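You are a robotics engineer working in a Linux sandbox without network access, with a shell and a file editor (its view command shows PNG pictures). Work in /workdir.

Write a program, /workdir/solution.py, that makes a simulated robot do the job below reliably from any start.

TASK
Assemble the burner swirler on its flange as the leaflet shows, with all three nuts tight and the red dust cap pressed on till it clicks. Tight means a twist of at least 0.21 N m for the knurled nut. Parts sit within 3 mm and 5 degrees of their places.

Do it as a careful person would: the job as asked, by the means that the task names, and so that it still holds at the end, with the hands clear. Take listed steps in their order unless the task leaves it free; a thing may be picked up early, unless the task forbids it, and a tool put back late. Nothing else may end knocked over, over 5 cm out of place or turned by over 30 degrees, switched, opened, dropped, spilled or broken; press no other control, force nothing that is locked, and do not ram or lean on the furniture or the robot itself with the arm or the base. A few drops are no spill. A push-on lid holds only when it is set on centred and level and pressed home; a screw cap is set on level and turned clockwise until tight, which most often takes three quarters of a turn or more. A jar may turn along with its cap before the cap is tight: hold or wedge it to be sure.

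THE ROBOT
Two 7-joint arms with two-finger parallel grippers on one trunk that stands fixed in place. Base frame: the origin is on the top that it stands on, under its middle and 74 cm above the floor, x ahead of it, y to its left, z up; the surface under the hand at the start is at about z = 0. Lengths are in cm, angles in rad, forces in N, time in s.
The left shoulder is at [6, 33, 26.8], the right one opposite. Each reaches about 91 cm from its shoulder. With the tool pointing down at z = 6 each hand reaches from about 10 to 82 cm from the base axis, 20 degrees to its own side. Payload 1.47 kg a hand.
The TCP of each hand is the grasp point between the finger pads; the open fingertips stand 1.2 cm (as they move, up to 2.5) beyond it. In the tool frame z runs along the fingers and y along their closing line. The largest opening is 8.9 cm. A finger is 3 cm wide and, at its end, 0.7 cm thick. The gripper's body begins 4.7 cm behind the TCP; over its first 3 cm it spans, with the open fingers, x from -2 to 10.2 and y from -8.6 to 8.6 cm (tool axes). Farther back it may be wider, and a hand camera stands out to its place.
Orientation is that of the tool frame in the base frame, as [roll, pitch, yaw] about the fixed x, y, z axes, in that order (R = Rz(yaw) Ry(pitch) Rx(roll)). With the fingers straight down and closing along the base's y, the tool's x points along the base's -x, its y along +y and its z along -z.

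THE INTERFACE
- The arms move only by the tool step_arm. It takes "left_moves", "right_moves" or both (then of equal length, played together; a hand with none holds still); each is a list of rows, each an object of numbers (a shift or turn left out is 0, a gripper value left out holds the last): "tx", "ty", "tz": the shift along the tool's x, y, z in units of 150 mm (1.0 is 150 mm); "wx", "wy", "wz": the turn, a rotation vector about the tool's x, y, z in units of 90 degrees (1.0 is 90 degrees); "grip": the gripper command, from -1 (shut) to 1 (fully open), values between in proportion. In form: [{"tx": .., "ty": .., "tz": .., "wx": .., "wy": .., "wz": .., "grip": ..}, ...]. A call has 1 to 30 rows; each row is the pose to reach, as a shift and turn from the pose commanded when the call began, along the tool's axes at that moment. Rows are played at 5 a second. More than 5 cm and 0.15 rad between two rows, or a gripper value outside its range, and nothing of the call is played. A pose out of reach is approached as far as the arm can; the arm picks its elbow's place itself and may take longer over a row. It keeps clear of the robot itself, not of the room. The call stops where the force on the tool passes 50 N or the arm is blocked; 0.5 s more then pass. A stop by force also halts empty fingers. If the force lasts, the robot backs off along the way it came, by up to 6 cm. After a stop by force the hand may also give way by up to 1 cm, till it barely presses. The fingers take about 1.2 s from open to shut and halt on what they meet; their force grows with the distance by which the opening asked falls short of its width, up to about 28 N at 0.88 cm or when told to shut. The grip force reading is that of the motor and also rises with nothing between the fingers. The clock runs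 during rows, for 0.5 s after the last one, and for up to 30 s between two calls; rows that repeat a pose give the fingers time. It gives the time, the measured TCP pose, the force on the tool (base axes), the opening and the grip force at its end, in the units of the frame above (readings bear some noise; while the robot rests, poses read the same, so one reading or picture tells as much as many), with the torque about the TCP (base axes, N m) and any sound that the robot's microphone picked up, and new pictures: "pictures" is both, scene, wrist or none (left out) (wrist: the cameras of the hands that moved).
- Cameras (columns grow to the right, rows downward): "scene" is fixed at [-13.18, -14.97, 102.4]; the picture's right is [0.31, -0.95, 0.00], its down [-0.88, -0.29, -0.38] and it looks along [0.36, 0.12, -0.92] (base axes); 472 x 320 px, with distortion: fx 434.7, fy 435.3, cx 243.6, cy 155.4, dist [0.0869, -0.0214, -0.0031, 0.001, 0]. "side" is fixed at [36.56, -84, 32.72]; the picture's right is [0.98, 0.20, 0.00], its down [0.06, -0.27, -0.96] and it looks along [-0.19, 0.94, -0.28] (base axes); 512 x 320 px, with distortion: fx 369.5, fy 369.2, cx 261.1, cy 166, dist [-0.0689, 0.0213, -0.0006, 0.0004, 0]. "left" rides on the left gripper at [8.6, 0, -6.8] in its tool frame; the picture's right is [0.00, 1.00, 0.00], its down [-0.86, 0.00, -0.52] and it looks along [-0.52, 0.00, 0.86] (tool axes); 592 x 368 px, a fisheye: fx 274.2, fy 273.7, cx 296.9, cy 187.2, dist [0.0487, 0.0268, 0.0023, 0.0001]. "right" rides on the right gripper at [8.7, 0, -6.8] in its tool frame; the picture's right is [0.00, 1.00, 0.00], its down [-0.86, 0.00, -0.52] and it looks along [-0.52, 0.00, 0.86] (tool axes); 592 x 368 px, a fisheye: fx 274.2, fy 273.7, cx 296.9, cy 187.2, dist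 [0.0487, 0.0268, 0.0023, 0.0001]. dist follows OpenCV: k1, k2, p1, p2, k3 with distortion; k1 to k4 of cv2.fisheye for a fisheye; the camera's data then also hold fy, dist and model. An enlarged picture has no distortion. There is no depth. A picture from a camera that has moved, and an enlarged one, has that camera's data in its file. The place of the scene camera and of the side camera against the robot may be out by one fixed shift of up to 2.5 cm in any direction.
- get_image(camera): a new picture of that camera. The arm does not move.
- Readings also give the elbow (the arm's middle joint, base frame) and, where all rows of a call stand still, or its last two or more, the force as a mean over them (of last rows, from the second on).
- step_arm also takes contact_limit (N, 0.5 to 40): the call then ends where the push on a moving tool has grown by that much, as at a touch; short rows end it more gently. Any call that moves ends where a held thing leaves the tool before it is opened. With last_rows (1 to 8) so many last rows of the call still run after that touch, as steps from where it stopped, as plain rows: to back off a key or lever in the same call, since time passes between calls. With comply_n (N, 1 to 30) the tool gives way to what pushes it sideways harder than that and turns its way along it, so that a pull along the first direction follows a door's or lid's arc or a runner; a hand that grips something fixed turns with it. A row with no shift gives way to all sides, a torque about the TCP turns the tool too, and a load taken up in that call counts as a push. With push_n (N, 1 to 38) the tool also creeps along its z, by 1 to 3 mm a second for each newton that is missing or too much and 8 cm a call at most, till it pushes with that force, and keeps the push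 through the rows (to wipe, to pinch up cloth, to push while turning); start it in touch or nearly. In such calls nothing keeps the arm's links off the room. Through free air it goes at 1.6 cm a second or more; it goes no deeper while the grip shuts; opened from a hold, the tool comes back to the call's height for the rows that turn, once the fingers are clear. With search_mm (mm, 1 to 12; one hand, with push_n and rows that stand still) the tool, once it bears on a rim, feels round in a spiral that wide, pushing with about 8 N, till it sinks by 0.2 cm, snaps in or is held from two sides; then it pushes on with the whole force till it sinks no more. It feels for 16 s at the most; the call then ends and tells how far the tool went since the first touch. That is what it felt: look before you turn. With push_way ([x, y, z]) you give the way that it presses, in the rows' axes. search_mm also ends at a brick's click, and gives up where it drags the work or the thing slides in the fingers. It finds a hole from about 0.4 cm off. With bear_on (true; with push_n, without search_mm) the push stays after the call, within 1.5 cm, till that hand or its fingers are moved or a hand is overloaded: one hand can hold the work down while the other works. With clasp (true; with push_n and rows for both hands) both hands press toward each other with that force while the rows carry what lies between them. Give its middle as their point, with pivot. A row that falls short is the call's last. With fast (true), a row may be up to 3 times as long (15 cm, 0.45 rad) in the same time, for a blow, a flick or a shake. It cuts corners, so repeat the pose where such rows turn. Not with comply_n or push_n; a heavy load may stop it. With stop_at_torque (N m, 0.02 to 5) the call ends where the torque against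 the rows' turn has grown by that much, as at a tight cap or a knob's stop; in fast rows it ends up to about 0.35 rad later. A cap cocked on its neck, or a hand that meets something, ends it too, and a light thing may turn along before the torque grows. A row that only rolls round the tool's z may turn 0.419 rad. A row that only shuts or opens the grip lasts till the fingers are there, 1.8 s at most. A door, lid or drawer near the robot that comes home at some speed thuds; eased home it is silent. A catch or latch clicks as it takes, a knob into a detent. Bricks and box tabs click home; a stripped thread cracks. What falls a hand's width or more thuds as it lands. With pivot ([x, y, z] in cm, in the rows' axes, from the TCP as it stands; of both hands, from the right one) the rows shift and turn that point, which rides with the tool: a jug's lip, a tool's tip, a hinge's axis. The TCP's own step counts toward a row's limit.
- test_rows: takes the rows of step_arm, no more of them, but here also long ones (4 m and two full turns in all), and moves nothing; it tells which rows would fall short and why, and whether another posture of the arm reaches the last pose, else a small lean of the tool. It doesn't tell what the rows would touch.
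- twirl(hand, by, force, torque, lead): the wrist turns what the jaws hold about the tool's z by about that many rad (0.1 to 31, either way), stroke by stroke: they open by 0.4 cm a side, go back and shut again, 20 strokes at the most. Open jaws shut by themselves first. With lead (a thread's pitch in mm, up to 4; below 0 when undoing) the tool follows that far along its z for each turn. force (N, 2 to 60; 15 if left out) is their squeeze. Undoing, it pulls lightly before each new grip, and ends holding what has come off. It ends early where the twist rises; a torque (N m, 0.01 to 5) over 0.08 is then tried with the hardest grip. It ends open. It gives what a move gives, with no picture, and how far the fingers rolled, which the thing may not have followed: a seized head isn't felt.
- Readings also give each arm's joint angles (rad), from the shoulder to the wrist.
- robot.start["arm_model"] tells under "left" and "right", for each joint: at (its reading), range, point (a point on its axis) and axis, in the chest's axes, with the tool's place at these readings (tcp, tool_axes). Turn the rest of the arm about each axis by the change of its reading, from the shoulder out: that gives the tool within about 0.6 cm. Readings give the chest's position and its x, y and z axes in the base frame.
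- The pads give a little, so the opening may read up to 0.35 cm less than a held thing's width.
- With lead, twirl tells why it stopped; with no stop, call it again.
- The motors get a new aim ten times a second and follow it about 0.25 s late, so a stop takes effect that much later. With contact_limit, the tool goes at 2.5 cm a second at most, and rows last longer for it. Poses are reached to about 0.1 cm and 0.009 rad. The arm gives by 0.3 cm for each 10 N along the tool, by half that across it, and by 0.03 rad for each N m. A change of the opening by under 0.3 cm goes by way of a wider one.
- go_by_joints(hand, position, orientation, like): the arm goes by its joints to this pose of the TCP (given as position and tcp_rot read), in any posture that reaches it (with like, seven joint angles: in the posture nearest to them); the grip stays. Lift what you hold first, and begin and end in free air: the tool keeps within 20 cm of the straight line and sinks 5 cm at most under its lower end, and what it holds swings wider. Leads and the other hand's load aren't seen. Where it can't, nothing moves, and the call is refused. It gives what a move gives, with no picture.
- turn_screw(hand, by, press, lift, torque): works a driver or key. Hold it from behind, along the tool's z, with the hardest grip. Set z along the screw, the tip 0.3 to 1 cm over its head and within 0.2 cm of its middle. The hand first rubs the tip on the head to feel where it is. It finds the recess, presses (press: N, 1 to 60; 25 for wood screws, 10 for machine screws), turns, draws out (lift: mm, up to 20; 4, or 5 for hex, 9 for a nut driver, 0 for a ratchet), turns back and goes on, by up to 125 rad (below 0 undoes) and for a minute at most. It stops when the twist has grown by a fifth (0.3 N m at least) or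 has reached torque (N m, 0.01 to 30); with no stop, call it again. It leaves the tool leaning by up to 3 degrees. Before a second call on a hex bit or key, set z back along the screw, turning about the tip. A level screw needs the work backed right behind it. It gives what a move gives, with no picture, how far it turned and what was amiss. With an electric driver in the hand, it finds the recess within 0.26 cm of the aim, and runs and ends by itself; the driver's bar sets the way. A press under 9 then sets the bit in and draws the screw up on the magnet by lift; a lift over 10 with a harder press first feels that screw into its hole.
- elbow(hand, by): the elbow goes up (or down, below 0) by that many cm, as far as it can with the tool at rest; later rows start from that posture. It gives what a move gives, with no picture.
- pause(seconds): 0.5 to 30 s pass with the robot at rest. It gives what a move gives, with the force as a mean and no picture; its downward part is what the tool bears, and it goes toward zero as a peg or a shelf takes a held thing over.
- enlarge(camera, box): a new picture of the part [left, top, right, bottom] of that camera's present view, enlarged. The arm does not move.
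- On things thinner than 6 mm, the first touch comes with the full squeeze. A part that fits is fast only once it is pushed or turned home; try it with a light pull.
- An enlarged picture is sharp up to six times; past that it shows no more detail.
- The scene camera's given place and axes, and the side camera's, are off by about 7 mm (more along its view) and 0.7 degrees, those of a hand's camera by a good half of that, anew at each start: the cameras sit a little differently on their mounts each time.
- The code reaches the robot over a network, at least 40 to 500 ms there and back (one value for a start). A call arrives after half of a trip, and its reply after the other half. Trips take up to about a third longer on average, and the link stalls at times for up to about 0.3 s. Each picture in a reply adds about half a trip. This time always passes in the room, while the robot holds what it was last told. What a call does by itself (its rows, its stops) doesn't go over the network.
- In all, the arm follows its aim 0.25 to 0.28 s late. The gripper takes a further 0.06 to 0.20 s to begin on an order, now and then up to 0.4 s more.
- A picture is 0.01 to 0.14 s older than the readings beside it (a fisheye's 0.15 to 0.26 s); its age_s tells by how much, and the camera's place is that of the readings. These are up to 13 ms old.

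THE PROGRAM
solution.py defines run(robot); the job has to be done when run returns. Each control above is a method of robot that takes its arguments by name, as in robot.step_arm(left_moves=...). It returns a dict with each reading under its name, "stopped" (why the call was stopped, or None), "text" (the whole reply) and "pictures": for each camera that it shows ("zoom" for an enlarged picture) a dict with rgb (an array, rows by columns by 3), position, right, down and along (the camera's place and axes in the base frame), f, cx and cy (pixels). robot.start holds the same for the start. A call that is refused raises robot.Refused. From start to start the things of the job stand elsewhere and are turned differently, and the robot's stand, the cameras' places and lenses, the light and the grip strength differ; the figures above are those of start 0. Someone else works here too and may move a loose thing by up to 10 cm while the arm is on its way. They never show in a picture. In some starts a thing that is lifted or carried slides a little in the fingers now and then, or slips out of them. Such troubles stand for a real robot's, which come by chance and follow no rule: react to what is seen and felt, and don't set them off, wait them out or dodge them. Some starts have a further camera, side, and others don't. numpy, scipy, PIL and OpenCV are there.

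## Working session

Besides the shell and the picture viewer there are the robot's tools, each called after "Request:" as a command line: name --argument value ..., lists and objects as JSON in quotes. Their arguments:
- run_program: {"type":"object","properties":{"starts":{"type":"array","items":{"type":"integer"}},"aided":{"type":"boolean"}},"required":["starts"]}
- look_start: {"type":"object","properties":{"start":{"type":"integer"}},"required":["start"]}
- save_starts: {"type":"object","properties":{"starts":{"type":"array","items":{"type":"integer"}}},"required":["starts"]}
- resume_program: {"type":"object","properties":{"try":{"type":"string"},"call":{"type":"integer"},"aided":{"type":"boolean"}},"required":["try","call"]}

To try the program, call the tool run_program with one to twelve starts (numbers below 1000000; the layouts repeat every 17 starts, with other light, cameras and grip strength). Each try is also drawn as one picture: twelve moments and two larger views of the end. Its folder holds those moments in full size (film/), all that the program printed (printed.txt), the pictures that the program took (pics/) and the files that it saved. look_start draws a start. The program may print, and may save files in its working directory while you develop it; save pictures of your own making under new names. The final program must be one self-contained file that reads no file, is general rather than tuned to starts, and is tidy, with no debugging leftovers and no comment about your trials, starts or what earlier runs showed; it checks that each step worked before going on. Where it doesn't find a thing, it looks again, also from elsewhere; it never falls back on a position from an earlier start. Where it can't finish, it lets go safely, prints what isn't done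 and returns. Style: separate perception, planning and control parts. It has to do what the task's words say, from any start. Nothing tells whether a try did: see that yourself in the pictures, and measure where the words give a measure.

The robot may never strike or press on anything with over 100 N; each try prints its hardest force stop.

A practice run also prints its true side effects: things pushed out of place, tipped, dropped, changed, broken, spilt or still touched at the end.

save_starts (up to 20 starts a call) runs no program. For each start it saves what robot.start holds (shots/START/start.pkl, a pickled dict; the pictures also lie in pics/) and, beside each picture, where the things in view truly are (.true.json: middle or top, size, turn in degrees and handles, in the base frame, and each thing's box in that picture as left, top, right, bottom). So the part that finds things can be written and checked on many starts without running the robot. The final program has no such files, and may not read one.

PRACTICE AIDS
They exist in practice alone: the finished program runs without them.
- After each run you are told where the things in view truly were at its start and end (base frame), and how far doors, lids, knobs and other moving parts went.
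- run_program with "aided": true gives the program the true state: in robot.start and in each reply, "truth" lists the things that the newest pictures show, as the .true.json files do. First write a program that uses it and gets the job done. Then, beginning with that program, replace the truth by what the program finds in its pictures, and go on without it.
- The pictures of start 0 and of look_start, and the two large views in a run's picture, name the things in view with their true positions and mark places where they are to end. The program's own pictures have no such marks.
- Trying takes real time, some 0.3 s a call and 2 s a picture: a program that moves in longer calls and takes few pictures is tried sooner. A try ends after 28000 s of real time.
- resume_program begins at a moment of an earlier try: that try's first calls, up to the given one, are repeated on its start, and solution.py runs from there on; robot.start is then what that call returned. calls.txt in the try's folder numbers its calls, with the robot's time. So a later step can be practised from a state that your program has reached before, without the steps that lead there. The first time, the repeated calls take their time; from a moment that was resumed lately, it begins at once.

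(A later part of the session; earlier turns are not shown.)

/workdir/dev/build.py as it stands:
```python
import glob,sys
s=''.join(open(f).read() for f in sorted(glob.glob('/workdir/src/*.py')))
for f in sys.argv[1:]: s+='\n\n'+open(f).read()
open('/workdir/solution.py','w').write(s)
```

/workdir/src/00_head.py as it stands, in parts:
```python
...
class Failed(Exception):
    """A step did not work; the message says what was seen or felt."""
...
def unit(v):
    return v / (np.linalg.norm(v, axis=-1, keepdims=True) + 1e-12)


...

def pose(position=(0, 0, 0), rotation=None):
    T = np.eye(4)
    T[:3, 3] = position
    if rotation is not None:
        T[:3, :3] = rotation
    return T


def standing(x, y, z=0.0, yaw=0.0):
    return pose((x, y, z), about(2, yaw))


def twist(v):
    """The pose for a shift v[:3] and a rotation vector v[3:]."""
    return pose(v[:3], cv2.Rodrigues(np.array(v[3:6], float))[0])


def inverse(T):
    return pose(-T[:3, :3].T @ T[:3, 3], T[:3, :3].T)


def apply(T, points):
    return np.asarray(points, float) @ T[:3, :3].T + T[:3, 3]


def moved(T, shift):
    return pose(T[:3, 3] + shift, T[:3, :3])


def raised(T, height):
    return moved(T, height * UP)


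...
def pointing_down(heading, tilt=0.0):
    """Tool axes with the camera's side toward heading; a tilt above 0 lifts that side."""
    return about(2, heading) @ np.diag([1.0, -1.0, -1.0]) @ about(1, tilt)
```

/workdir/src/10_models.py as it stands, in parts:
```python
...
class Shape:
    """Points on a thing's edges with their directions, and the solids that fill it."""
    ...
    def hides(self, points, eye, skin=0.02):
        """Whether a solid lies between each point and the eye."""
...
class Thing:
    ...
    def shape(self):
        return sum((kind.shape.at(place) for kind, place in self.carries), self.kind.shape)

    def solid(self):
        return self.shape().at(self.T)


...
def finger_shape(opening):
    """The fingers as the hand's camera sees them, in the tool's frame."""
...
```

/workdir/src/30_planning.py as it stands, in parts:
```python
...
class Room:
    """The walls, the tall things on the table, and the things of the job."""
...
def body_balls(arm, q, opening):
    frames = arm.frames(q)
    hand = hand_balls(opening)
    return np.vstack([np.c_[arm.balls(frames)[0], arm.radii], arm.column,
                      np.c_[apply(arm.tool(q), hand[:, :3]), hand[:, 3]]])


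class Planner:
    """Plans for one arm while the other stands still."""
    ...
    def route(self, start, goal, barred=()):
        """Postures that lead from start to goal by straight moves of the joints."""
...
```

```bash
cd /workdir; cat > src/20_perception.py <<'EOF'


# ======================================================================
# Perception, close up: a thing's pose from its edges
# ======================================================================

class Camera:
    """A hand's camera: its lens, and its pose in the tool's frame."""

    def __init__(self, picture, tool):
        axes = np.stack([picture["right"], picture["down"], picture["along"]], 1)
        self.mount = inverse(tool) @ pose(picture["position"], Rotation.from_matrix(axes).as_matrix())
        self.lens = Lens(picture)


class Lens:
    def __init__(self, picture):
        self.focal = np.array([picture["f"], picture.get("fy", picture["f"])], float)
        self.middle = np.array([picture["cx"], picture["cy"]], float)
        self.size = np.array(picture["rgb"].shape[1::-1])
        self.fisheye = picture["dist"] if picture.get("model") == "fisheye" else None

    def project(self, points):
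        """The pixels of points in the camera's frame."""
        flat, depth = points[..., :2], points[..., 2:]
        if self.fisheye is None:
            return self.middle + self.focal * flat / np.maximum(depth, 1e-3)
        angle = np.arctan2(np.linalg.norm(flat, axis=-1, keepdims=True), depth)
        bent = angle * np.polyval([*self.fisheye[::-1], 1], angle ** 2)
        return self.middle + self.focal * unit(flat) * bent

    def shows(self, points, border=3):
        pixels = self.project(points)
        return (((pixels > border) & (pixels < self.size - 1 - border)).all(-1)
                & (points[..., 2] > 0.37 * np.linalg.norm(points, axis=-1)))


class View:
    """A picture from a hand's camera, and the state of that hand."""

    def __init__(self, picture, camera, tool, opening):
        self.camera, self.tool, self.opening = camera, tool, opening
        self.lens = Lens(picture)
        self.rgb = np.asarray(picture["rgb"], np.float32)
        self.pixels_per_mrad = self.lens.focal[0] / 1000
        self.smoothed = {}

    def eye(self):
        return self.tool @ self.camera.mount

    def pixels(self, points):
        return self.lens.project(apply(inverse(self.eye()), points))

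    def shows(self, points):
        return self.lens.shows(apply(inverse(self.eye()), points))

    def tones(self, blur):
        """The picture smoothed by blur pixels, on a scale that does justice to dark things."""
        if blur not in self.smoothed:
            self.smoothed[blur] = np.sqrt(cv2.GaussianBlur(self.rgb, (0, 0), blur) + 8)
        return self.smoothed[blur]

    def colours(self, points):
        return sample(self.rgb, self.pixels(points))


def sample(image, pixels):
    flat = np.clip(pixels.reshape(-1, 2), -9, 9999).astype(np.float32)
    padded = np.vstack([flat, np.zeros((-len(flat) % 1024, 2), np.float32)]).reshape(-1, 1024, 2)
    values = cv2.remap(image, padded, None, cv2.INTER_LINEAR, borderMode=cv2.BORDER_REPLICATE)
    return values.reshape(-1, *image.shape[2:])[:len(flat)].reshape(pixels.shape[:-1] + image.shape[2:])


class Outline:
    """The edges of a shape that a view shows when the shape is near the pose T."""

    def __init__(self, view, shape, T, screens=None, focus=None):
        """screens: solids that may hide it; focus: the point in its frame round which edges count most."""
        world, eye = apply(T, shape.points), view.eye()[:3, 3]
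        solids = shape.at(T) + finger_shape(view.opening).at(view.tool) + (screens or Shape())
        seen = view.shows(world)
        seen[seen] = ~solids.hides(world[seen], eye)
        self.view, self.points, self.tangents = view, shape.points[seen], shape.tangents[seen]
        self.weights = np.ones(len(self.points))
        if focus is not None:
            self.weights = 0.1 + 1 / (1 + (np.linalg.norm(self.points - focus, axis=1) / 3) ** 4)

    def project(self, to_camera):
        """Pixels and normals of the edge points, for one pose in the camera's frame or a stack of them."""
        R, p = np.swapaxes(to_camera[..., :3, :3], -1, -2), to_camera[..., None, :3, 3]
        pixels = self.view.lens.project(self.points @ R + p)
        along = unit(self.view.lens.project((self.points + 0.02 * self.tangents) @ R + p) - pixels)
        return pixels, along[..., ::-1] * [-1, 1]

    def scores(self, poses, tolerance):
        """How well the picture's edges run along the outline at each of poses, give or take tolerance cm."""
        view = self.view
        to_camera = inverse(view.eye()) @ poses
        pixels_per_cm = view.lens.focal[0] / np.linalg.norm(to_camera[:, :3, 3].mean(0))
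        blur = round(max(0.7, 0.6 * tolerance * pixels_per_cm), 1)
        dy, dx = np.gradient(view.tones(blur) * blur, axis=(0, 1))
        xx, yy, xy = (dx * dx).sum(2), (dy * dy).sum(2), (dx * dy).sum(2)
        energy = np.sqrt(xx + yy) + 1e-6
        grain = np.dstack([xx - yy, 2 * xy]) / (energy * (energy + 0.25))[..., None]
        scores = []
        for chunk in np.array_split(to_camera, 1 + len(poses) // 400):
            pixels, n = self.project(chunk)
            g = sample(grain, pixels)
            agree = g[..., 0] * (n[..., 0] ** 2 - n[..., 1] ** 2) + g[..., 1] * 2 * n[..., 0] * n[..., 1]
            scores.append(agree @ self.weights / (self.weights.sum() + 1e-9))
        return np.concatenate(scores)

    def edges(self, to_camera, reach):
        """The strongest edge within reach mrad of each point: its pixel, the normal, whether there is one."""
        pixels, normals = self.project(to_camera)
        reach = max(2.0, reach * self.view.pixels_per_mrad)
        steps = np.arange(-reach - 1, reach + 1.01, 0.5)
        tones = sample(self.view.tones(1.0), pixels[:, None] + normals[:, None] * steps[:, None])
        slope = np.linalg.norm(tones[:, 2:] - tones[:, :-2], axis=2)
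        before, here, after = slope[:, :-2], slope[:, 1:-1], slope[:, 2:]
        merit = np.sqrt(here) * (here >= before) * (here >= after) * np.exp(-0.8 * (steps[2:-2] / reach) ** 2)
        rows, best = np.arange(len(pixels)), merit.argmax(1)
        a, b, c = before[rows, best], here[rows, best], after[rows, best]
        offset = steps[2:-2][best] + 0.25 * (a - c) / np.minimum(a - 2 * b + c, -1e-6)
        return pixels + normals * offset[:, None], normals, (merit.max(1) > 0) & (b > 0.1)


def align(outlines, to_camera, spread, reaches):
    """The numbers x, each about 0 give or take its spread, that lay the outlines on their pictures' edges.

    to_camera(x, outline) is the outline's pose in its camera's frame.
    Returns x, and for each outline which of its points then lie on an edge."""
    spread = np.array(spread, float)
    x = np.zeros(len(spread))
    weights = np.concatenate([outline.weights for outline in outlines])
    for reach in reaches:
        edges = [outline.edges(to_camera(x, outline), reach) for outline in outlines]
        found = np.concatenate([edge[2] for edge in edges])

        def misses(y):
            return np.concatenate([
                ((o.view.lens.project(apply(to_camera(y, o), o.points)) - pixels) * normals).sum(1) / o.view.pixels_per_mrad
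                for o, (pixels, normals, _) in zip(outlines, edges)])

        slopes = np.stack([misses(x + d) - misses(x) for d in np.diag(spread * 1e-3)], 1) * 1e3
        for _ in range(4):
            miss = misses(x)
            trust = 0.1 * weights * found / (1 + (miss / max(1.0, reach / 4)) ** 2)
            x -= spread * np.linalg.solve(slopes.T @ (trust[:, None] * slopes) + np.eye(len(x)),
                                          slopes.T @ (trust * miss) + x / spread)
    hits = np.split(found & (np.abs(misses(x)) < 3.5), np.cumsum([len(o.points) for o in outlines])[:-1])
    return x, hits


def span(reach, step):
    count = int(np.ceil(reach / step))
    return np.arange(-count, count + 1) * step


def locate(view, shape, T, reach, turn=0.0, screens=None, focus=None):
    """The pose of an upright shape within reach cm and turn rad of T, and the share of its edges that were seen."""
    size = np.linalg.norm(shape.points[:, :2], axis=1).max()
    turns = turn > 0
    while True:
        outline = Outline(view, shape, T, screens, focus)
        if len(outline.points) < 12:
            return T, 0.0
        if reach < 0.15:
            break
        step = min(0.3, max(0.08, reach / 6))
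        poses = np.array([moved(T, (dx, dy, 0)) @ standing(0, 0, 0, yaw) for dx in span(reach, step)
                          for dy in span(reach, step) for yaw in span(turn, 1.5 * step / size)])
        T = poses[outline.scores(poses, step).argmax()]
        reach, turn = 1.2 * step, min(turn, 1.8 * step / size)

    def placed(x):
        return moved(T, (x[0], x[1], 0)) @ standing(0, 0, 0, x[2] * turns)

    to_camera = inverse(view.eye())
    x, (hits,) = align([outline], lambda x, _: to_camera @ placed(x), (0.3, 0.3, 0.05), (12, 8, 5, 4))
    return placed(x), np.average(hits, weights=outline.weights)


def calibrate(camera, views, shape, T):
    """Corrects the camera's mount from views of one shape; returns that shape's pose and the share of edges seen."""
    for reaches in ((40, 25, 16, 10), (10, 7, 5, 4, 4)):
        outlines, mount = [Outline(view, shape, T) for view in views], camera.mount

        def placed(x):
            return moved(T, (x[6], x[7], 0)) @ standing(0, 0, 0, x[8])

        x, hits = align(outlines, lambda x, o: inverse(o.view.tool @ mount @ twist(x[:6])) @ placed(x),
                        [0.5] * 3 + [0.01] * 3 + [1, 1, 0.05], reaches)
        camera.mount, T = mount @ twist(x[:6]), placed(x)
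    return T, np.concatenate(hits).mean()
EOF
cat > src/40_control.py <<'EOF'


# ======================================================================
# Control: one hand's moves, readings and pictures
# ======================================================================

class Rig:
    """The robot, its newest readings, and its two hands."""

    def __init__(self, robot):
        self.robot, self.readings, self.heard = robot, robot.start, []
        self.room = Room()
        self.hands = [Hand(self, name) for name in HANDS]

    def call(self, control, **arguments):
        reply = getattr(self.robot, control)(**arguments)
        if "clock" in reply and "left_position" in reply:
            self.readings = reply
        if reply.get("heard"):
            self.heard.append(str(reply["heard"]))
        return reply


class Hand:
    def __init__(self, rig, name):
        start = rig.robot.start
        self.rig, self.name = rig, name
        self.arm = Arm(start["arm_model"][name], start["chest position"])
        self.aim = self.tool()          # the pose last commanded
        self.camera = Camera(start["pictures"][name], self.aim)
        self.load = None                # the Thing that it holds, with its pose in the tool's frame
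        self.rest = None                # where it waits while the other hand works
        self.still = True

    def reading(self, name):
        return np.array(self.rig.readings[f"{self.name}_{name}"], float)

    def tool(self):
        return pose(self.reading("position"), Rotation.from_euler("xyz", self.reading("tcp_rot")).as_matrix())

    def joints(self):
        return self.reading("joint angles")

    def opening(self):
        return float(self.reading("opening"))

    def other(self):
        return next(hand for hand in self.rig.hands if hand is not self)

    def planner(self, opening=None, load=None, touched=(), other_at=None):
        other = self.other()
        balls = body_balls(other.arm, other.joints() if other_at is None else other_at, other.opening())
        load = load or self.load
        return Planner(self.arm, self.rig.room, balls, self.opening() if opening is None else opening,
                       load and load.solid().points[::4], touched)

    # ---- moves

    def travel(self, q, touched=()):
        """Goes by the joints, round what is in the way, to the posture q."""
        planner, barred, start = self.planner(touched=touched), set(), self.joints()
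        for _ in range(8):
            for goal in planner.route(start, q, barred):
                T = self.arm.tool(goal)
                try:
                    reply = self.rig.call("go_by_joints", hand=self.name, position=T[:3, 3].tolist(), like=goal.tolist(),
                                          orientation=Rotation.from_matrix(T[:3, :3]).as_euler("xyz").tolist())
                except self.rig.robot.Refused:
                    barred.add((tuple(start), tuple(goal)))
                    break
                self.aim, self.still, start = T, False, goal
                if reply["stopped"]:
                    self.aim = self.tool()
                    raise Failed(f"the {self.name} arm was stopped: {reply['stopped']}")
            else:
                return
        raise Failed(f"the {self.name} arm refuses that posture")

    def rows(self, T, step, turn=0.14):
        way = inverse(self.aim) @ T
        shift, spin = way[:3, 3], Rotation.from_matrix(way[:3, :3]).as_rotvec()
        count = int(max(1, np.ceil(np.linalg.norm(shift) / step), np.ceil(np.linalg.norm(spin) / turn)))
        return [row(shift * i / count, spin * i / count) for i in range(1, count + 1)]

    def play(self, rows, **options):
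        self.still = False
        return self.rig.call("step_arm", **{f"{self.name}_moves": rows}, **options)

    def move(self, T, step=3.0, **options):
        """Goes straight to T; returns whether it got there without a stop."""
        rows = self.rows(T, step)
        if len(rows) > 30:
            way = inverse(self.aim) @ T
            half = self.aim @ twist(np.r_[way[:3, 3], Rotation.from_matrix(way[:3, :3]).as_rotvec()] / 2)
            return self.move(half, step, **options) and self.move(T, step, **options)
        stopped = self.play(rows, **options)["stopped"]
        here = self.tool()
        if stopped and "row's line" in stopped:
            way = unit(T[:3, 3] - self.aim[:3, 3])
            self.aim = pose(self.aim[:3, 3] + way * (way @ (here - self.aim)[:3, 3]), here[:3, :3])
        elif stopped or np.linalg.norm((here - T)[:3, 3]) > 0.7:
            self.aim = here
        else:
            self.aim = T
            return True
        return False

    def grip(self, opening):
        self.play([{"grip": float(np.clip(opening / 4.45 - 1, -1, 1))}])

    def settle(self):
        if not self.still:
            self.rig.call("pause", seconds=0.5)
            self.still = True

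    # ---- pictures

    def look(self, points=None):
        """A view of all that the camera sees, or an enlarged one round points."""
        self.settle()
        lens, tool = self.camera.lens, self.tool()
        if points is None:
            picture = self.rig.call("get_image", camera=self.name)["pictures"][self.name]
        else:
            pixels = np.clip(lens.project(apply(inverse(tool @ self.camera.mount), points)), 0, lens.size)
            half = np.clip(np.ptp(pixels, axis=0).max() / 2 + 8, 50, lens.size.min() / 2)
            middle = np.clip((pixels.min(0) + pixels.max(0)) / 2, half, lens.size - half)
            box = [int(round(edge)) for edge in (*(middle - half), *(middle + half))]
            picture = self.rig.call("enlarge", camera=self.name, box=box)["pictures"]["zoom"]
        return View(picture, self.camera, tool, self.opening())


def row(shift=(0, 0, 0), spin=(0, 0, 0)):
    return dict(zip(("tx", "ty", "tz", "wx", "wy", "wz"), [*map(float, np.divide(shift, 15)), *map(float, np.divide(spin, PI / 2))]))
EOF
cat > dev/f_survey.py <<'EOF'
def run(robot):
    import pickle,time
    rig=Rig(robot); L,R=rig.hands; log=[]; truth={}
    def shot(h,tag):
        h.settle(); r=robot.get_image(camera=h.name)
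        for t in r.get('truth') or []:
            truth[(t['name'],round(t['centre'][0]),round(t['centre'][1]))]=t
        log.append(dict(tag=tag,hand=h.name,pic=r['pictures'][h.name],readings={k:v for k,v in rig.readings.items() if k not in('pictures','truth')}))
    def go(h,p,heading):
        o=h.planner().reach([pose(p,pointing_down(heading))],h.joints())
        if o is None: print('no reach',h.name,p,heading); return False
        h.travel(o.q); return True
    try:
        for h,st in ((R,(18,-14,36)),(L,(30,30,36))):
            # draw in along the arm, then stand
            T=h.tool(); out=(T[:3,3]-h.arm.shoulder)*[1,1,0]; r=np.linalg.norm(out)
            p=h.arm.shoulder*[1,1,0]+out/r*min(r,30)+[0,0,36]
            h.move(raised(T,36-T[2,3]),4.5); h.move(pose(p,T[:3,:3]),4.5)
        for h,st in ((R,(18,-14,36)),(L,(30,30,36))):
            az=np.arctan2(st[1]-h.arm.shoulder[1],st[0]-6)
            for d in ((135,45,-45,-135) if h is R else (-135,-45,45,135)):
                if go(h,st,az+np.radians(d)): shot(h,'s1')
        for h,st,hs in ((L,(25,55,36),(-90,30)),(L,(48,42,36),(-120,-30)),(L,(0,10,36),(0,)),(L,(22,55,36),()),(R,(2,-12,36),(0,)),):
            for d in hs:
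                if go(h,st,np.radians(d)): shot(h,'s2')
            if not hs: go(h,st,0.5)
        for h in (L,R):
            h.grip(0); print('grip force',h.reading('finger_force'))
    except Failed as e: print('FAILED',e)
    finally:
        pickle.dump(dict(start=robot.start,log=log,truth=list(truth.values())),open('survey.pkl','wb'))
        print('cpu',time.process_time(),'clock',rig.readings['clock'])
EOF
python3 dev/build.py dev/f_survey.py; python3 -c "
import solution"
```

```text
(no output)
```

Request:
run_program --starts '[6]' --aided true

```text
start 6: the program ran to its end; ended at 74 s after 49 calls; force stops 0; side effects: none; picture: runs/016_start6/film.png
truly, at the start (base frame, cm): burner flange middle [36.8, 17.0, 3.5], turned -136.0 degrees; swirl vane middle [55.1, 40.4, 3.2], turned -53.0 degrees; swirl vane middle [52.3, 38.2, 3.2], turned -53.0 degrees; swirl vane middle [49.4, 36.0, 3.2], turned -53.0 degrees; swirl vane middle [46.5, 33.8, 3.2], turned -53.0 degrees; swirl vane middle [43.7, 31.6, 3.2], turned -53.0 degrees; swirl vane middle [50.4, 43.6, 3.2], turned -53.0 degrees; swirl vane middle [47.5, 41.4, 3.2], turned -53.0 degrees; swirl vane middle [44.7, 39.2, 3.2], turned -53.0 degrees; swirl vane middle [41.8, 37.0, 3.2], turned -53.0 degrees; hub cone middle [71.2, 30.3, 1.6], turned -66.0 degrees; fuel nozzle middle [54.0, 53.7, 1.6], turned -18.0 degrees; outlet cover middle [23.0, -3.3, 2.0], turned 132.0 degrees; copper seal ring middle [57.4, 31.1, 0.5], turned 57.0 degrees; knurled nut middle [-7.3, -4.0, 0.8], turned -77.0 degrees; knurled nut middle [17.0, -26.2, 0.8], turned 110.0 degrees
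truly, at the end (base frame, cm): burner flange middle [36.8, 17.0, 3.5], turned -136.0 degrees; swirl vane middle [55.1, 40.4, 3.2], turned -53.0 degrees; swirl vane middle [52.3, 38.2, 3.2], turned -53.0 degrees; swirl vane middle [49.4, 36.0, 3.2], turned -53.0 degrees; swirl vane middle [46.5, 33.8, 3.2], turned -53.0 degrees; swirl vane middle [43.7, 31.6, 3.2], turned -53.0 degrees; swirl vane middle [50.4, 43.6, 3.2], turned -53.0 degrees; swirl vane middle [47.5, 41.4, 3.2], turned -53.0 degrees; swirl vane middle [44.7, 39.2, 3.2], turned -53.0 degrees; swirl vane middle [41.8, 37.0, 3.2], turned -53.0 degrees; hub cone middle [71.2, 30.3, 1.6], turned -66.0 degrees; fuel nozzle middle [54.0, 53.7, 1.6], turned -18.0 degrees; outlet cover middle [23.0, -3.3, 2.0], turned 132.0 degrees; copper seal ring middle [57.4, 31.1, 0.5], turned 57.0 degrees; knurled nut middle [-7.3, -4.0, 0.8], turned -77.0 degrees; knurled nut middle [17.0, -26.2, 0.8], turned 110.0 degrees
grip force 22.1
grip force 22.9
cpu 0.884232551 clock 74.2
```

```bash
cd /workdir && ls && ls src dev && wc -l src/*.py
```

```text
dev
layouts.txt
pics
runs
shots
solution.py
src
start0
tmp
dev:
__pycache__
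base.py
build.py
exp.py
f_survey.py
geo.py
kin.py
lib.py
sheet.py

src:
00_head.py
10_models.py
20_perception.py
30_planning.py
40_control.py
  101 src/00_head.py
  258 src/10_models.py
  195 src/20_perception.py
  171 src/30_planning.py
  134 src/40_control.py
  859 total
```

```bash
cd /workdir && cat src/00_head.py src/10_models.py
```

```text
"""Assembles the burner swirler on its flange.

Lengths are in cm, angles in rad, poses are 4x4 matrices in the base frame.
The parts of the file: geometry, models, perception, planning, control, the job.
"""
from dataclasses import dataclass, field

import cv2
import numpy as np
from scipy import ndimage
from scipy.sparse.csgraph import dijkstra
from scipy.spatial.transform import Rotation

HANDS = ("left", "right")
PI = np.pi
UP = np.array([0.0, 0.0, 1.0])


class Failed(Exception):
    """A step did not work; the message says what was seen or felt."""


# ======================================================================
# Geometry
# ======================================================================

def wrap(angle):
    return (angle + PI) % (2 * PI) - PI


def unit(v):
    return v / (np.linalg.norm(v, axis=-1, keepdims=True) + 1e-12)


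def about(axis, angle):
    """Rotation matrices about axis 0, 1 or 2, for one angle or an array of them."""
    angle = np.asarray(angle, float)
    i, j = (axis + 1) % 3, (axis + 2) % 3
    R = np.zeros(angle.shape + (3, 3))
    R[..., axis, axis] = 1
    R[..., i, i] = R[..., j, j] = np.cos(angle)
    R[..., j, i] = np.sin(angle)
    R[..., i, j] = -np.sin(angle)
    return R


def pose(position=(0, 0, 0), rotation=None):
    T = np.eye(4)
    T[:3, 3] = position
    if rotation is not None:
        T[:3, :3] = rotation
    return T


def standing(x, y, z=0.0, yaw=0.0):
    return pose((x, y, z), about(2, yaw))


def twist(v):
    """The pose for a shift v[:3] and a rotation vector v[3:]."""
    return pose(v[:3], cv2.Rodrigues(np.array(v[3:6], float))[0])


def inverse(T):
    return pose(-T[:3, :3].T @ T[:3, 3], T[:3, :3].T)


def apply(T, points):
    return np.asarray(points, float) @ T[:3, :3].T + T[:3, 3]


def moved(T, shift):
    return pose(T[:3, 3] + shift, T[:3, :3])


def raised(T, height):
    return moved(T, height * UP)


def yaw_of(T):
    return np.arctan2(T[1, 0], T[0, 0])


def lean_of(T):
    """The angle between a pose's z axis and the vertical."""
    return np.arccos(np.clip(T[2, 2], -1, 1))


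def apart(A, B):
    """The level distance between two poses."""
    return np.linalg.norm(A[:2, 3] - B[:2, 3])


def polar(radius, angle, z=0.0):
    angle = np.asarray(angle, float)
    return np.stack([radius * np.cos(angle), radius * np.sin(angle), z + 0 * angle], -1)


def pointing_down(heading, tilt=0.0):
    """Tool axes with the camera's side toward heading; a tilt above 0 lifts that side."""
    return about(2, heading) @ np.diag([1.0, -1.0, -1.0]) @ about(1, tilt)


# ======================================================================
# Models: the parts as the leaflet shows them, and the robot's body
# ======================================================================

@dataclass
class Shape:
    """Points on a thing's edges with their directions, and the solids that fill it."""
    points: np.ndarray = field(default_factory=lambda: np.zeros((0, 3)))
    tangents: np.ndarray = field(default_factory=lambda: np.zeros((0, 3)))
    drums: list = field(default_factory=list)    # (pose of the middle, radius, half height)
    blocks: list = field(default_factory=list)   # (pose of the middle, half sizes)

    def __add__(self, other):
        return Shape(np.vstack([self.points, other.points]), np.vstack([self.tangents, other.tangents]),
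                     self.drums + other.drums, self.blocks + other.blocks)

    def at(self, T):
        return Shape(apply(T, self.points), self.tangents @ T[:3, :3].T,
                     [(T @ M, r, h) for M, r, h in self.drums], [(T @ M, s) for M, s in self.blocks])

    def distance(self, points):
        """How far each point is from the solids; below 0 inside."""
        best = np.full(points.shape[:-1], 99.0)
        gaps = [np.abs(apply(inverse(M), points)) - half for M, half in self.blocks]
        for M, radius, half in self.drums:
            p = apply(inverse(M), points)
            gaps.append(np.stack([np.hypot(p[..., 0], p[..., 1]) - radius, np.abs(p[..., 2]) - half], -1))
        for gap in gaps:
            best = np.minimum(best, np.linalg.norm(np.maximum(gap, 0), axis=-1) + np.minimum(gap.max(-1), 0))
        return best

    def hides(self, points, eye, skin=0.02):
        """Whether a solid lies between each point and the eye."""
        hidden = np.zeros(len(points), bool)
        solids = [(M, half - skin, 0) for M, half in self.blocks]
        solids += [(M, np.array([r, r, h]) - skin, r - skin) for M, r, h in self.drums]
        for M, half, radius in solids:
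            p = apply(inverse(M), points)
            ray = apply(inverse(M), eye) - p + 1e-9
            a, b = (-half - p) / ray, (half - p) / ray
            enter, leave = np.minimum(a, b).max(1), np.maximum(a, b).min(1)
            if radius:
                square = (ray[:, :2] ** 2).sum(1)
                middle = -(p[:, :2] * ray[:, :2]).sum(1) / square
                chord = np.sqrt(np.maximum(middle ** 2 - ((p[:, :2] ** 2).sum(1) - radius ** 2) / square, 0))
                enter, leave = np.maximum(enter, middle - chord), np.minimum(leave, middle + chord)
            hidden |= (leave > enter) & (leave > 0) & (enter < 1)
        return hidden


def circle(radius, z, count=40):
    angles = np.arange(count) * 2 * PI / count
    return Shape(polar(radius, angles, z), polar(1, angles + PI / 2))


def line(a, b, spacing=0.3):
    a, b = np.array(a, float), np.array(b, float)
    count = max(3, int(np.linalg.norm(b - a) / spacing))
    return Shape(a + (b - a) * (np.arange(count)[:, None] + 0.5) / count, np.tile(unit(b - a), (count, 1)))


def oblong(length, width, z, spacing=0.3):
    corners = [(sx * length / 2, sy * width / 2, z) for sx, sy in ((1, 1), (-1, 1), (-1, -1), (1, -1))]
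    return sum((line(corners[i - 1], corners[i], spacing) for i in range(4)), Shape())


def drum(radius, bottom, top):
    return Shape(drums=[(standing(0, 0, (bottom + top) / 2), radius, (top - bottom) / 2)])


def block(length, width, bottom, top):
    return Shape(blocks=[(standing(0, 0, (bottom + top) / 2), np.array([length, width, top - bottom]) / 2)])


def copies(shape, places):
    return sum((shape.at(T) for T in places), Shape())


@dataclass(eq=False)
class Kind:
    name: str
    shape: Shape
    radius: float           # of its outline on the table
    height: float
    width: float = 0.0      # between the pads
    tips: float = 0.0       # the fingertips' height over its foot when it is held
    play: float = 1.6       # how much wider than that the fingers open round it
    period: float = 0.0     # the turn that leaves it looking the same; 0 if it is round


def around(radius, first, count, z, turn=0.0):
    angles = np.radians(first) + np.arange(count) * 2 * PI / count
    return [standing(*polar(radius, a, z), a + np.radians(turn)) for a in angles]


SLOTS = around(5.2, 20, 9, 1.0, turn=40)
STUDS = around(8.0, 90, 3, 0.0)
POCKETS = [standing(x, 3.6 * (i - (n - 1) / 2), 1.2) for x, n in ((2.7, 5), (-2.7, 4)) for i in range(n)]

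STUD = circle(0.3, 7.0, 24) + drum(0.4, 5.0, 6.85) + drum(0.7, 1.0, 5.0)
FLANGE = Kind("flange", circle(9.33, 0.97, 120) + drum(9.3, 0, 0.97) + circle(0.65, 2.0, 24) + drum(0.65, 1, 2.0)
              + copies(STUD, STUDS) + copies(oblong(3.85, 1.15, 0.6, 0.5), SLOTS),
              radius=9.4, height=7.0, period=2 * PI / 3)
RACK = Kind("vane holder", oblong(11, 17.5, 1.2, 0.6) + block(11, 17.5, 0, 1.2) + copies(block(3.8, 1.1, 0, 0.8), POCKETS),
            radius=10.3, height=5.2, period=2 * PI)
VANE = Kind("vane", oblong(3.2, 0.5, 4.0, 0.2) + oblong(3.2, 0.5, 0, 0.2) + block(3.2, 0.5, 0, 4.0)
            + copies(line((0, 0, 0.2), (0, 0, 3.8)), [standing(x, y) for x in (-1.6, 1.6) for y in (-0.25, 0.25)]),
            radius=1.6, height=4.0, width=0.5, tips=2.0, play=1.0, period=PI)
CONE = Kind("hub cone", circle(1.7, 0) + circle(1.7, 1.65) + circle(1.3, 3.12) + circle(0.85, 3.12)
            + drum(1.7, 0, 1.65) + drum(1.45, 1.65, 2.5) + drum(1.3, 2.5, 3.12),
            radius=1.7, height=3.2, width=3.4, tips=0.6, play=1.0)
NOZZLE = Kind("nozzle", circle(0.65, 0, 24) + circle(1.0, 1.2) + circle(1.0, 2.35) + circle(0.3, 3.2, 16)
              + circle(0.13, 3.2, 12) + drum(0.65, 0, 1.2) + drum(1.0, 1.2, 2.35) + drum(0.5, 2.35, 2.9),
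              radius=1.0, height=3.2, width=2.0, tips=1.4, play=1.2)
LUG = circle(1.3, 0.6, 24) + circle(0.48, 0.6, 20) + drum(1.3, 0, 0.6)
COVER = Kind("cover", circle(7.1, 0.4, 90) + drum(7.1, 0, 0.4) + circle(2.17, 3.95) + circle(1.8, 3.95)
             + drum(2.17, 0.4, 3.95) + copies(LUG, STUDS),
             radius=7.1, height=3.95, width=4.34, tips=1.2, period=2 * PI / 3)
NUT = Kind("nut", circle(1.36, 0.55) + circle(1.36, 1.6) + circle(0.46, 1.6, 24)
           + drum(0.85, 0, 0.55) + drum(1.36, 0.55, 1.6),
           radius=1.36, height=1.6, width=2.72, tips=0.45)
RING = Kind("copper ring", circle(2.78, 0, 48) + circle(2.78, 0.9, 48) + circle(2.3, 0.9, 48) + drum(2.78, 0, 0.9),
            radius=2.78, height=0.9, width=5.56, tips=0.2)
CAP = Kind("dust cap", circle(2.58, 0, 48) + circle(2.56, 1.52, 48) + drum(2.56, 0, 1.52),
           radius=2.58, height=1.62, width=5.16, tips=0.3)

# The leaflet's steps: each part with the places of its foot in the flange's frame.
STEPS = [(VANE, SLOTS), (CONE, [standing(0, 0, 1.0)]), (NOZZLE, [standing(0, 0, 3.0)]),
         (COVER, [standing(0, 0, 5.0)]), (NUT, [raised(T, 5.6) for T in STUDS]),
         (RING, [standing(0, 0, 5.4)]), (CAP, [standing(0, 0, 7.8)])]


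@dataclass(eq=False)
class Thing:
    """Something in the room, and the parts (kind, place in its frame) that it carries."""
    kind: Kind
    T: np.ndarray
    carries: list = field(default_factory=list)

    def shape(self):
        return sum((kind.shape.at(place) for kind, place in self.carries), self.kind.shape)

    def solid(self):
        return self.shape().at(self.T)


def fingertips(opening):
    """How far the fingertips stand beyond the TCP."""
    return np.sqrt(5.5 ** 2 - (0.49 * opening - 0.8145) ** 2) - 3.004


def finger_shape(opening):
    """The fingers as the hand's camera sees them, in the tool's frame."""
    tip, side = fingertips(opening), opening / 2
    finger = (block(3.2, 0.8, tip - 4.1, tip + 0.05).at(standing(0, side + 0.35))
              + block(1.8, 0.8, tip - 4.1, tip - 0.7).at(standing(0, side + 1.1))
              + block(3.6, 4.0, -9, tip - 4.0).at(standing(0, side + 1.2)))
    return finger + finger.at(standing(0, 0, 0, PI)) + block(4.4, 10, -14, -4.7)


def hand_balls(opening):
    """Balls (x, y, z, radius) in the tool's frame that cover the hand and its camera."""
    tip, side = fingertips(opening), opening / 2
    finger = [(x, side + 0.35, tip - back, 0.42) for x in (-1.2, 0, 1.2) for back in (0.42, 2, 3.6)]
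    finger += [(0, side + 0.75, tip - 1.5, 0.8), (0, side + 0.75, tip - 3, 0.8), (0, side + 1.2, tip - 5.3, 1.8),
               (0, 0.4 * opening + 3.2, -6, 2.0), (0, 0.2 * opening + 3.3, -8, 2.2), (0, 2.4, -7.2, 2.7),
               (-4.2, 1, -9, 2.1), (-4.2, 1, -11.5, 2.1), (0, 3.8, -16, 1.9)]
    return np.vstack([finger, np.array(finger) * [1, -1, 1, 1],
                      [(0, 0, -11, 4.6), (9.2, 0, -7.8, 2.4), (5.8, 0, -10, 1.5)]])


def pole_balls():
    """Balls that cover the camera pole between the arms."""
    mast = [(-0.29 * (z - 12), 0, z, 2.3) for z in np.arange(14, 84, 3.0)]
    foot = [(*polar(2.5, a)[:2], z, 2.7) for a in np.arange(8) * PI / 4 for z in (2, 6)]
    return np.array(mast + foot + [(x, 0, 11, 3.2 if x < -5 else 2.6) for x in np.arange(-8.5, 8, 2.6)])


class Arm:
    """Kinematics of one arm, and the balls that cover its links."""

    UPPER = np.array([5.25, 0, 29.3])
    FORE = np.array([7.75, 0, -34.25])
    WRIST = np.array([7.6, 0, -24.68])
    FLIP = np.diag([1.0, -1.0, -1.0])
    # link, middle in the right arm's link frame (the left arm mirrors it), radius
    BALLS = [
        (2, (0, 0, 0), 5.6), (2, (0, 6.8, 0), 5.2), (2, (0, 7.0, 6), 4.6), (2, (0, 4.0, 11), 5.2),
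        (2, (0, 0, 14.5), 5.0), (3, (0, 0, 20), 4.9), (3, (2.5, 0, 25), 5.2), (3, (5.25, 0, 29.3), 5.3),
        (3, (5.25, -4, 29.3), 5.0),
        (4, (0, -6.3, 0), 4.8), (4, (4.0, -6.0, -5), 4.6), (4, (7.75, -3.5, -10), 4.8), (4, (7.75, 0, -14), 4.6),
        (5, (0, 0, 16), 4.3), (5, (0, -3.5, 11.5), 4.0), (5, (0, -6.5, 6), 3.6), (5, (0, -5.5, 0), 4.4),
        (6, (0, 0, 0), 5.2), (6, (4, 0, 0), 4.8), (6, (7.6, 0, 0.5), 4.6), (6, (7.6, 0, -4), 4.4),
        (6, (7.6, 0, -8), 4.4), (6, (7.6, 0, -12), 4.4),
    ]

    def __init__(self, model, chest):
        self.shoulder = np.array(chest, float) + model["point"][0]
        self.signs = np.array([np.sign(model["axis"][0][2]), 1] * 4)[:7]
        self.limits = np.array(model["range"]) + [0.1, -0.1]
        self.links = np.array([ball[0] for ball in self.BALLS])
        self.radii = np.array([ball[2] for ball in self.BALLS])
        column = [(0, 0, z, 5.2) for z in (5, 9, 13, 17, 21)] + [(-7.5, 0, 3, 2.8)]
        column += [(*polar(5.3, a)[:2], 0.3, 1.2) for a in np.arange(14) * PI / 7]
        self.column = np.array(column) + [*self.shoulder[:2], 0, 0]

    def frames(self, q):
        """The axes and the origin of links 2 to 7 for joint angles of shape (n, 7)."""
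        q = np.atleast_2d(q) * self.signs
        R2 = about(2, q[:, 0]) @ about(1, q[:, 1])
        R3 = R2 @ about(2, q[:, 2])
        R4 = R3 @ about(1, q[:, 3] - PI)
        R5 = R4 @ about(2, -q[:, 4])
        R6 = R5 @ about(1, q[:, 5])
        shoulder = np.tile(self.shoulder, (len(q), 1))
        elbow = shoulder + R3 @ self.UPPER
        wrist = elbow + R4 @ self.FORE
        tool = R6 @ about(2, -q[:, 6]) @ self.FLIP
        return {2: (R2, shoulder), 3: (R3, shoulder), 4: (R4, elbow), 5: (R5, wrist),
                6: (R6, wrist), 7: (tool, wrist + R6 @ self.WRIST)}

    def tool(self, q):
        R, p = self.frames(q)[7]
        return pose(p[0], R[0])

    def balls(self, frames):
        return np.stack([frames[link][1] + frames[link][0] @ (np.array(middle) * [1, self.signs[0], 1])
                         for link, middle, _ in self.BALLS], 1)

    def postures(self, T, rolls):
        """Two elbow-up postures that reach T for each angle of the last joint; nan where there is none."""
        rolls = np.asarray(rolls, float) * self.signs[6]
        R6 = T[:3, :3] @ self.FLIP @ about(2, rolls)
        reach = T[:3, 3] - R6 @ self.WRIST - self.shoulder
        a, b = np.linalg.norm(self.UPPER), np.linalg.norm(self.FORE)
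        with np.errstate(invalid="ignore", divide="ignore"):
            bend = np.arccos(((reach ** 2).sum(1) - a * a - b * b) / (2 * a * b))
            knee = bend + np.arctan2(*self.UPPER[::2]) - np.arctan2(*self.FORE[::2])
            flat = self.UPPER + about(1, knee) @ self.FORE
            slope = np.arctan2(flat[:, 0], flat[:, 2])[:, None]
            e1, hinge = unit(reach), R6[:, :, 1]
            along = (hinge * e1).sum(1, keepdims=True)
            across = hinge - along * e1
            c = -along / np.tan(knee[:, None] - slope) / np.linalg.norm(across, axis=1, keepdims=True)
            side = np.cross(e1, unit(across)) * np.sqrt(1 - c * c)
            e2 = c * unit(across) - side * np.sign(side[:, 2:])
            x3 = np.sin(slope) * e1 + np.cos(slope) * e2
            z3 = np.cos(slope) * e1 - np.sin(slope) * e2
            R3 = np.stack([x3, np.cross(z3, x3), z3], -1)
            M = (R3 @ about(1, knee)).transpose(0, 2, 1) @ R6
            outer = [knee + PI, np.arctan2(M[:, 0, 1], M[:, 1, 1]), np.arctan2(-M[:, 2, 0], M[:, 2, 2]), rolls]
            q = np.vstack([np.stack([np.arctan2(s * z3[:, 1], s * z3[:, 0]), s * np.arccos(z3[:, 2]),
                                     np.arctan2(s * R3[:, 2, 1], -s * R3[:, 2, 0])] + outer, 1)
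                           for s in (1, -1)]) * self.signs
            q[~((q > self.limits[:, 0]) & (q < self.limits[:, 1])).all(1)] = np.nan
        return q
```

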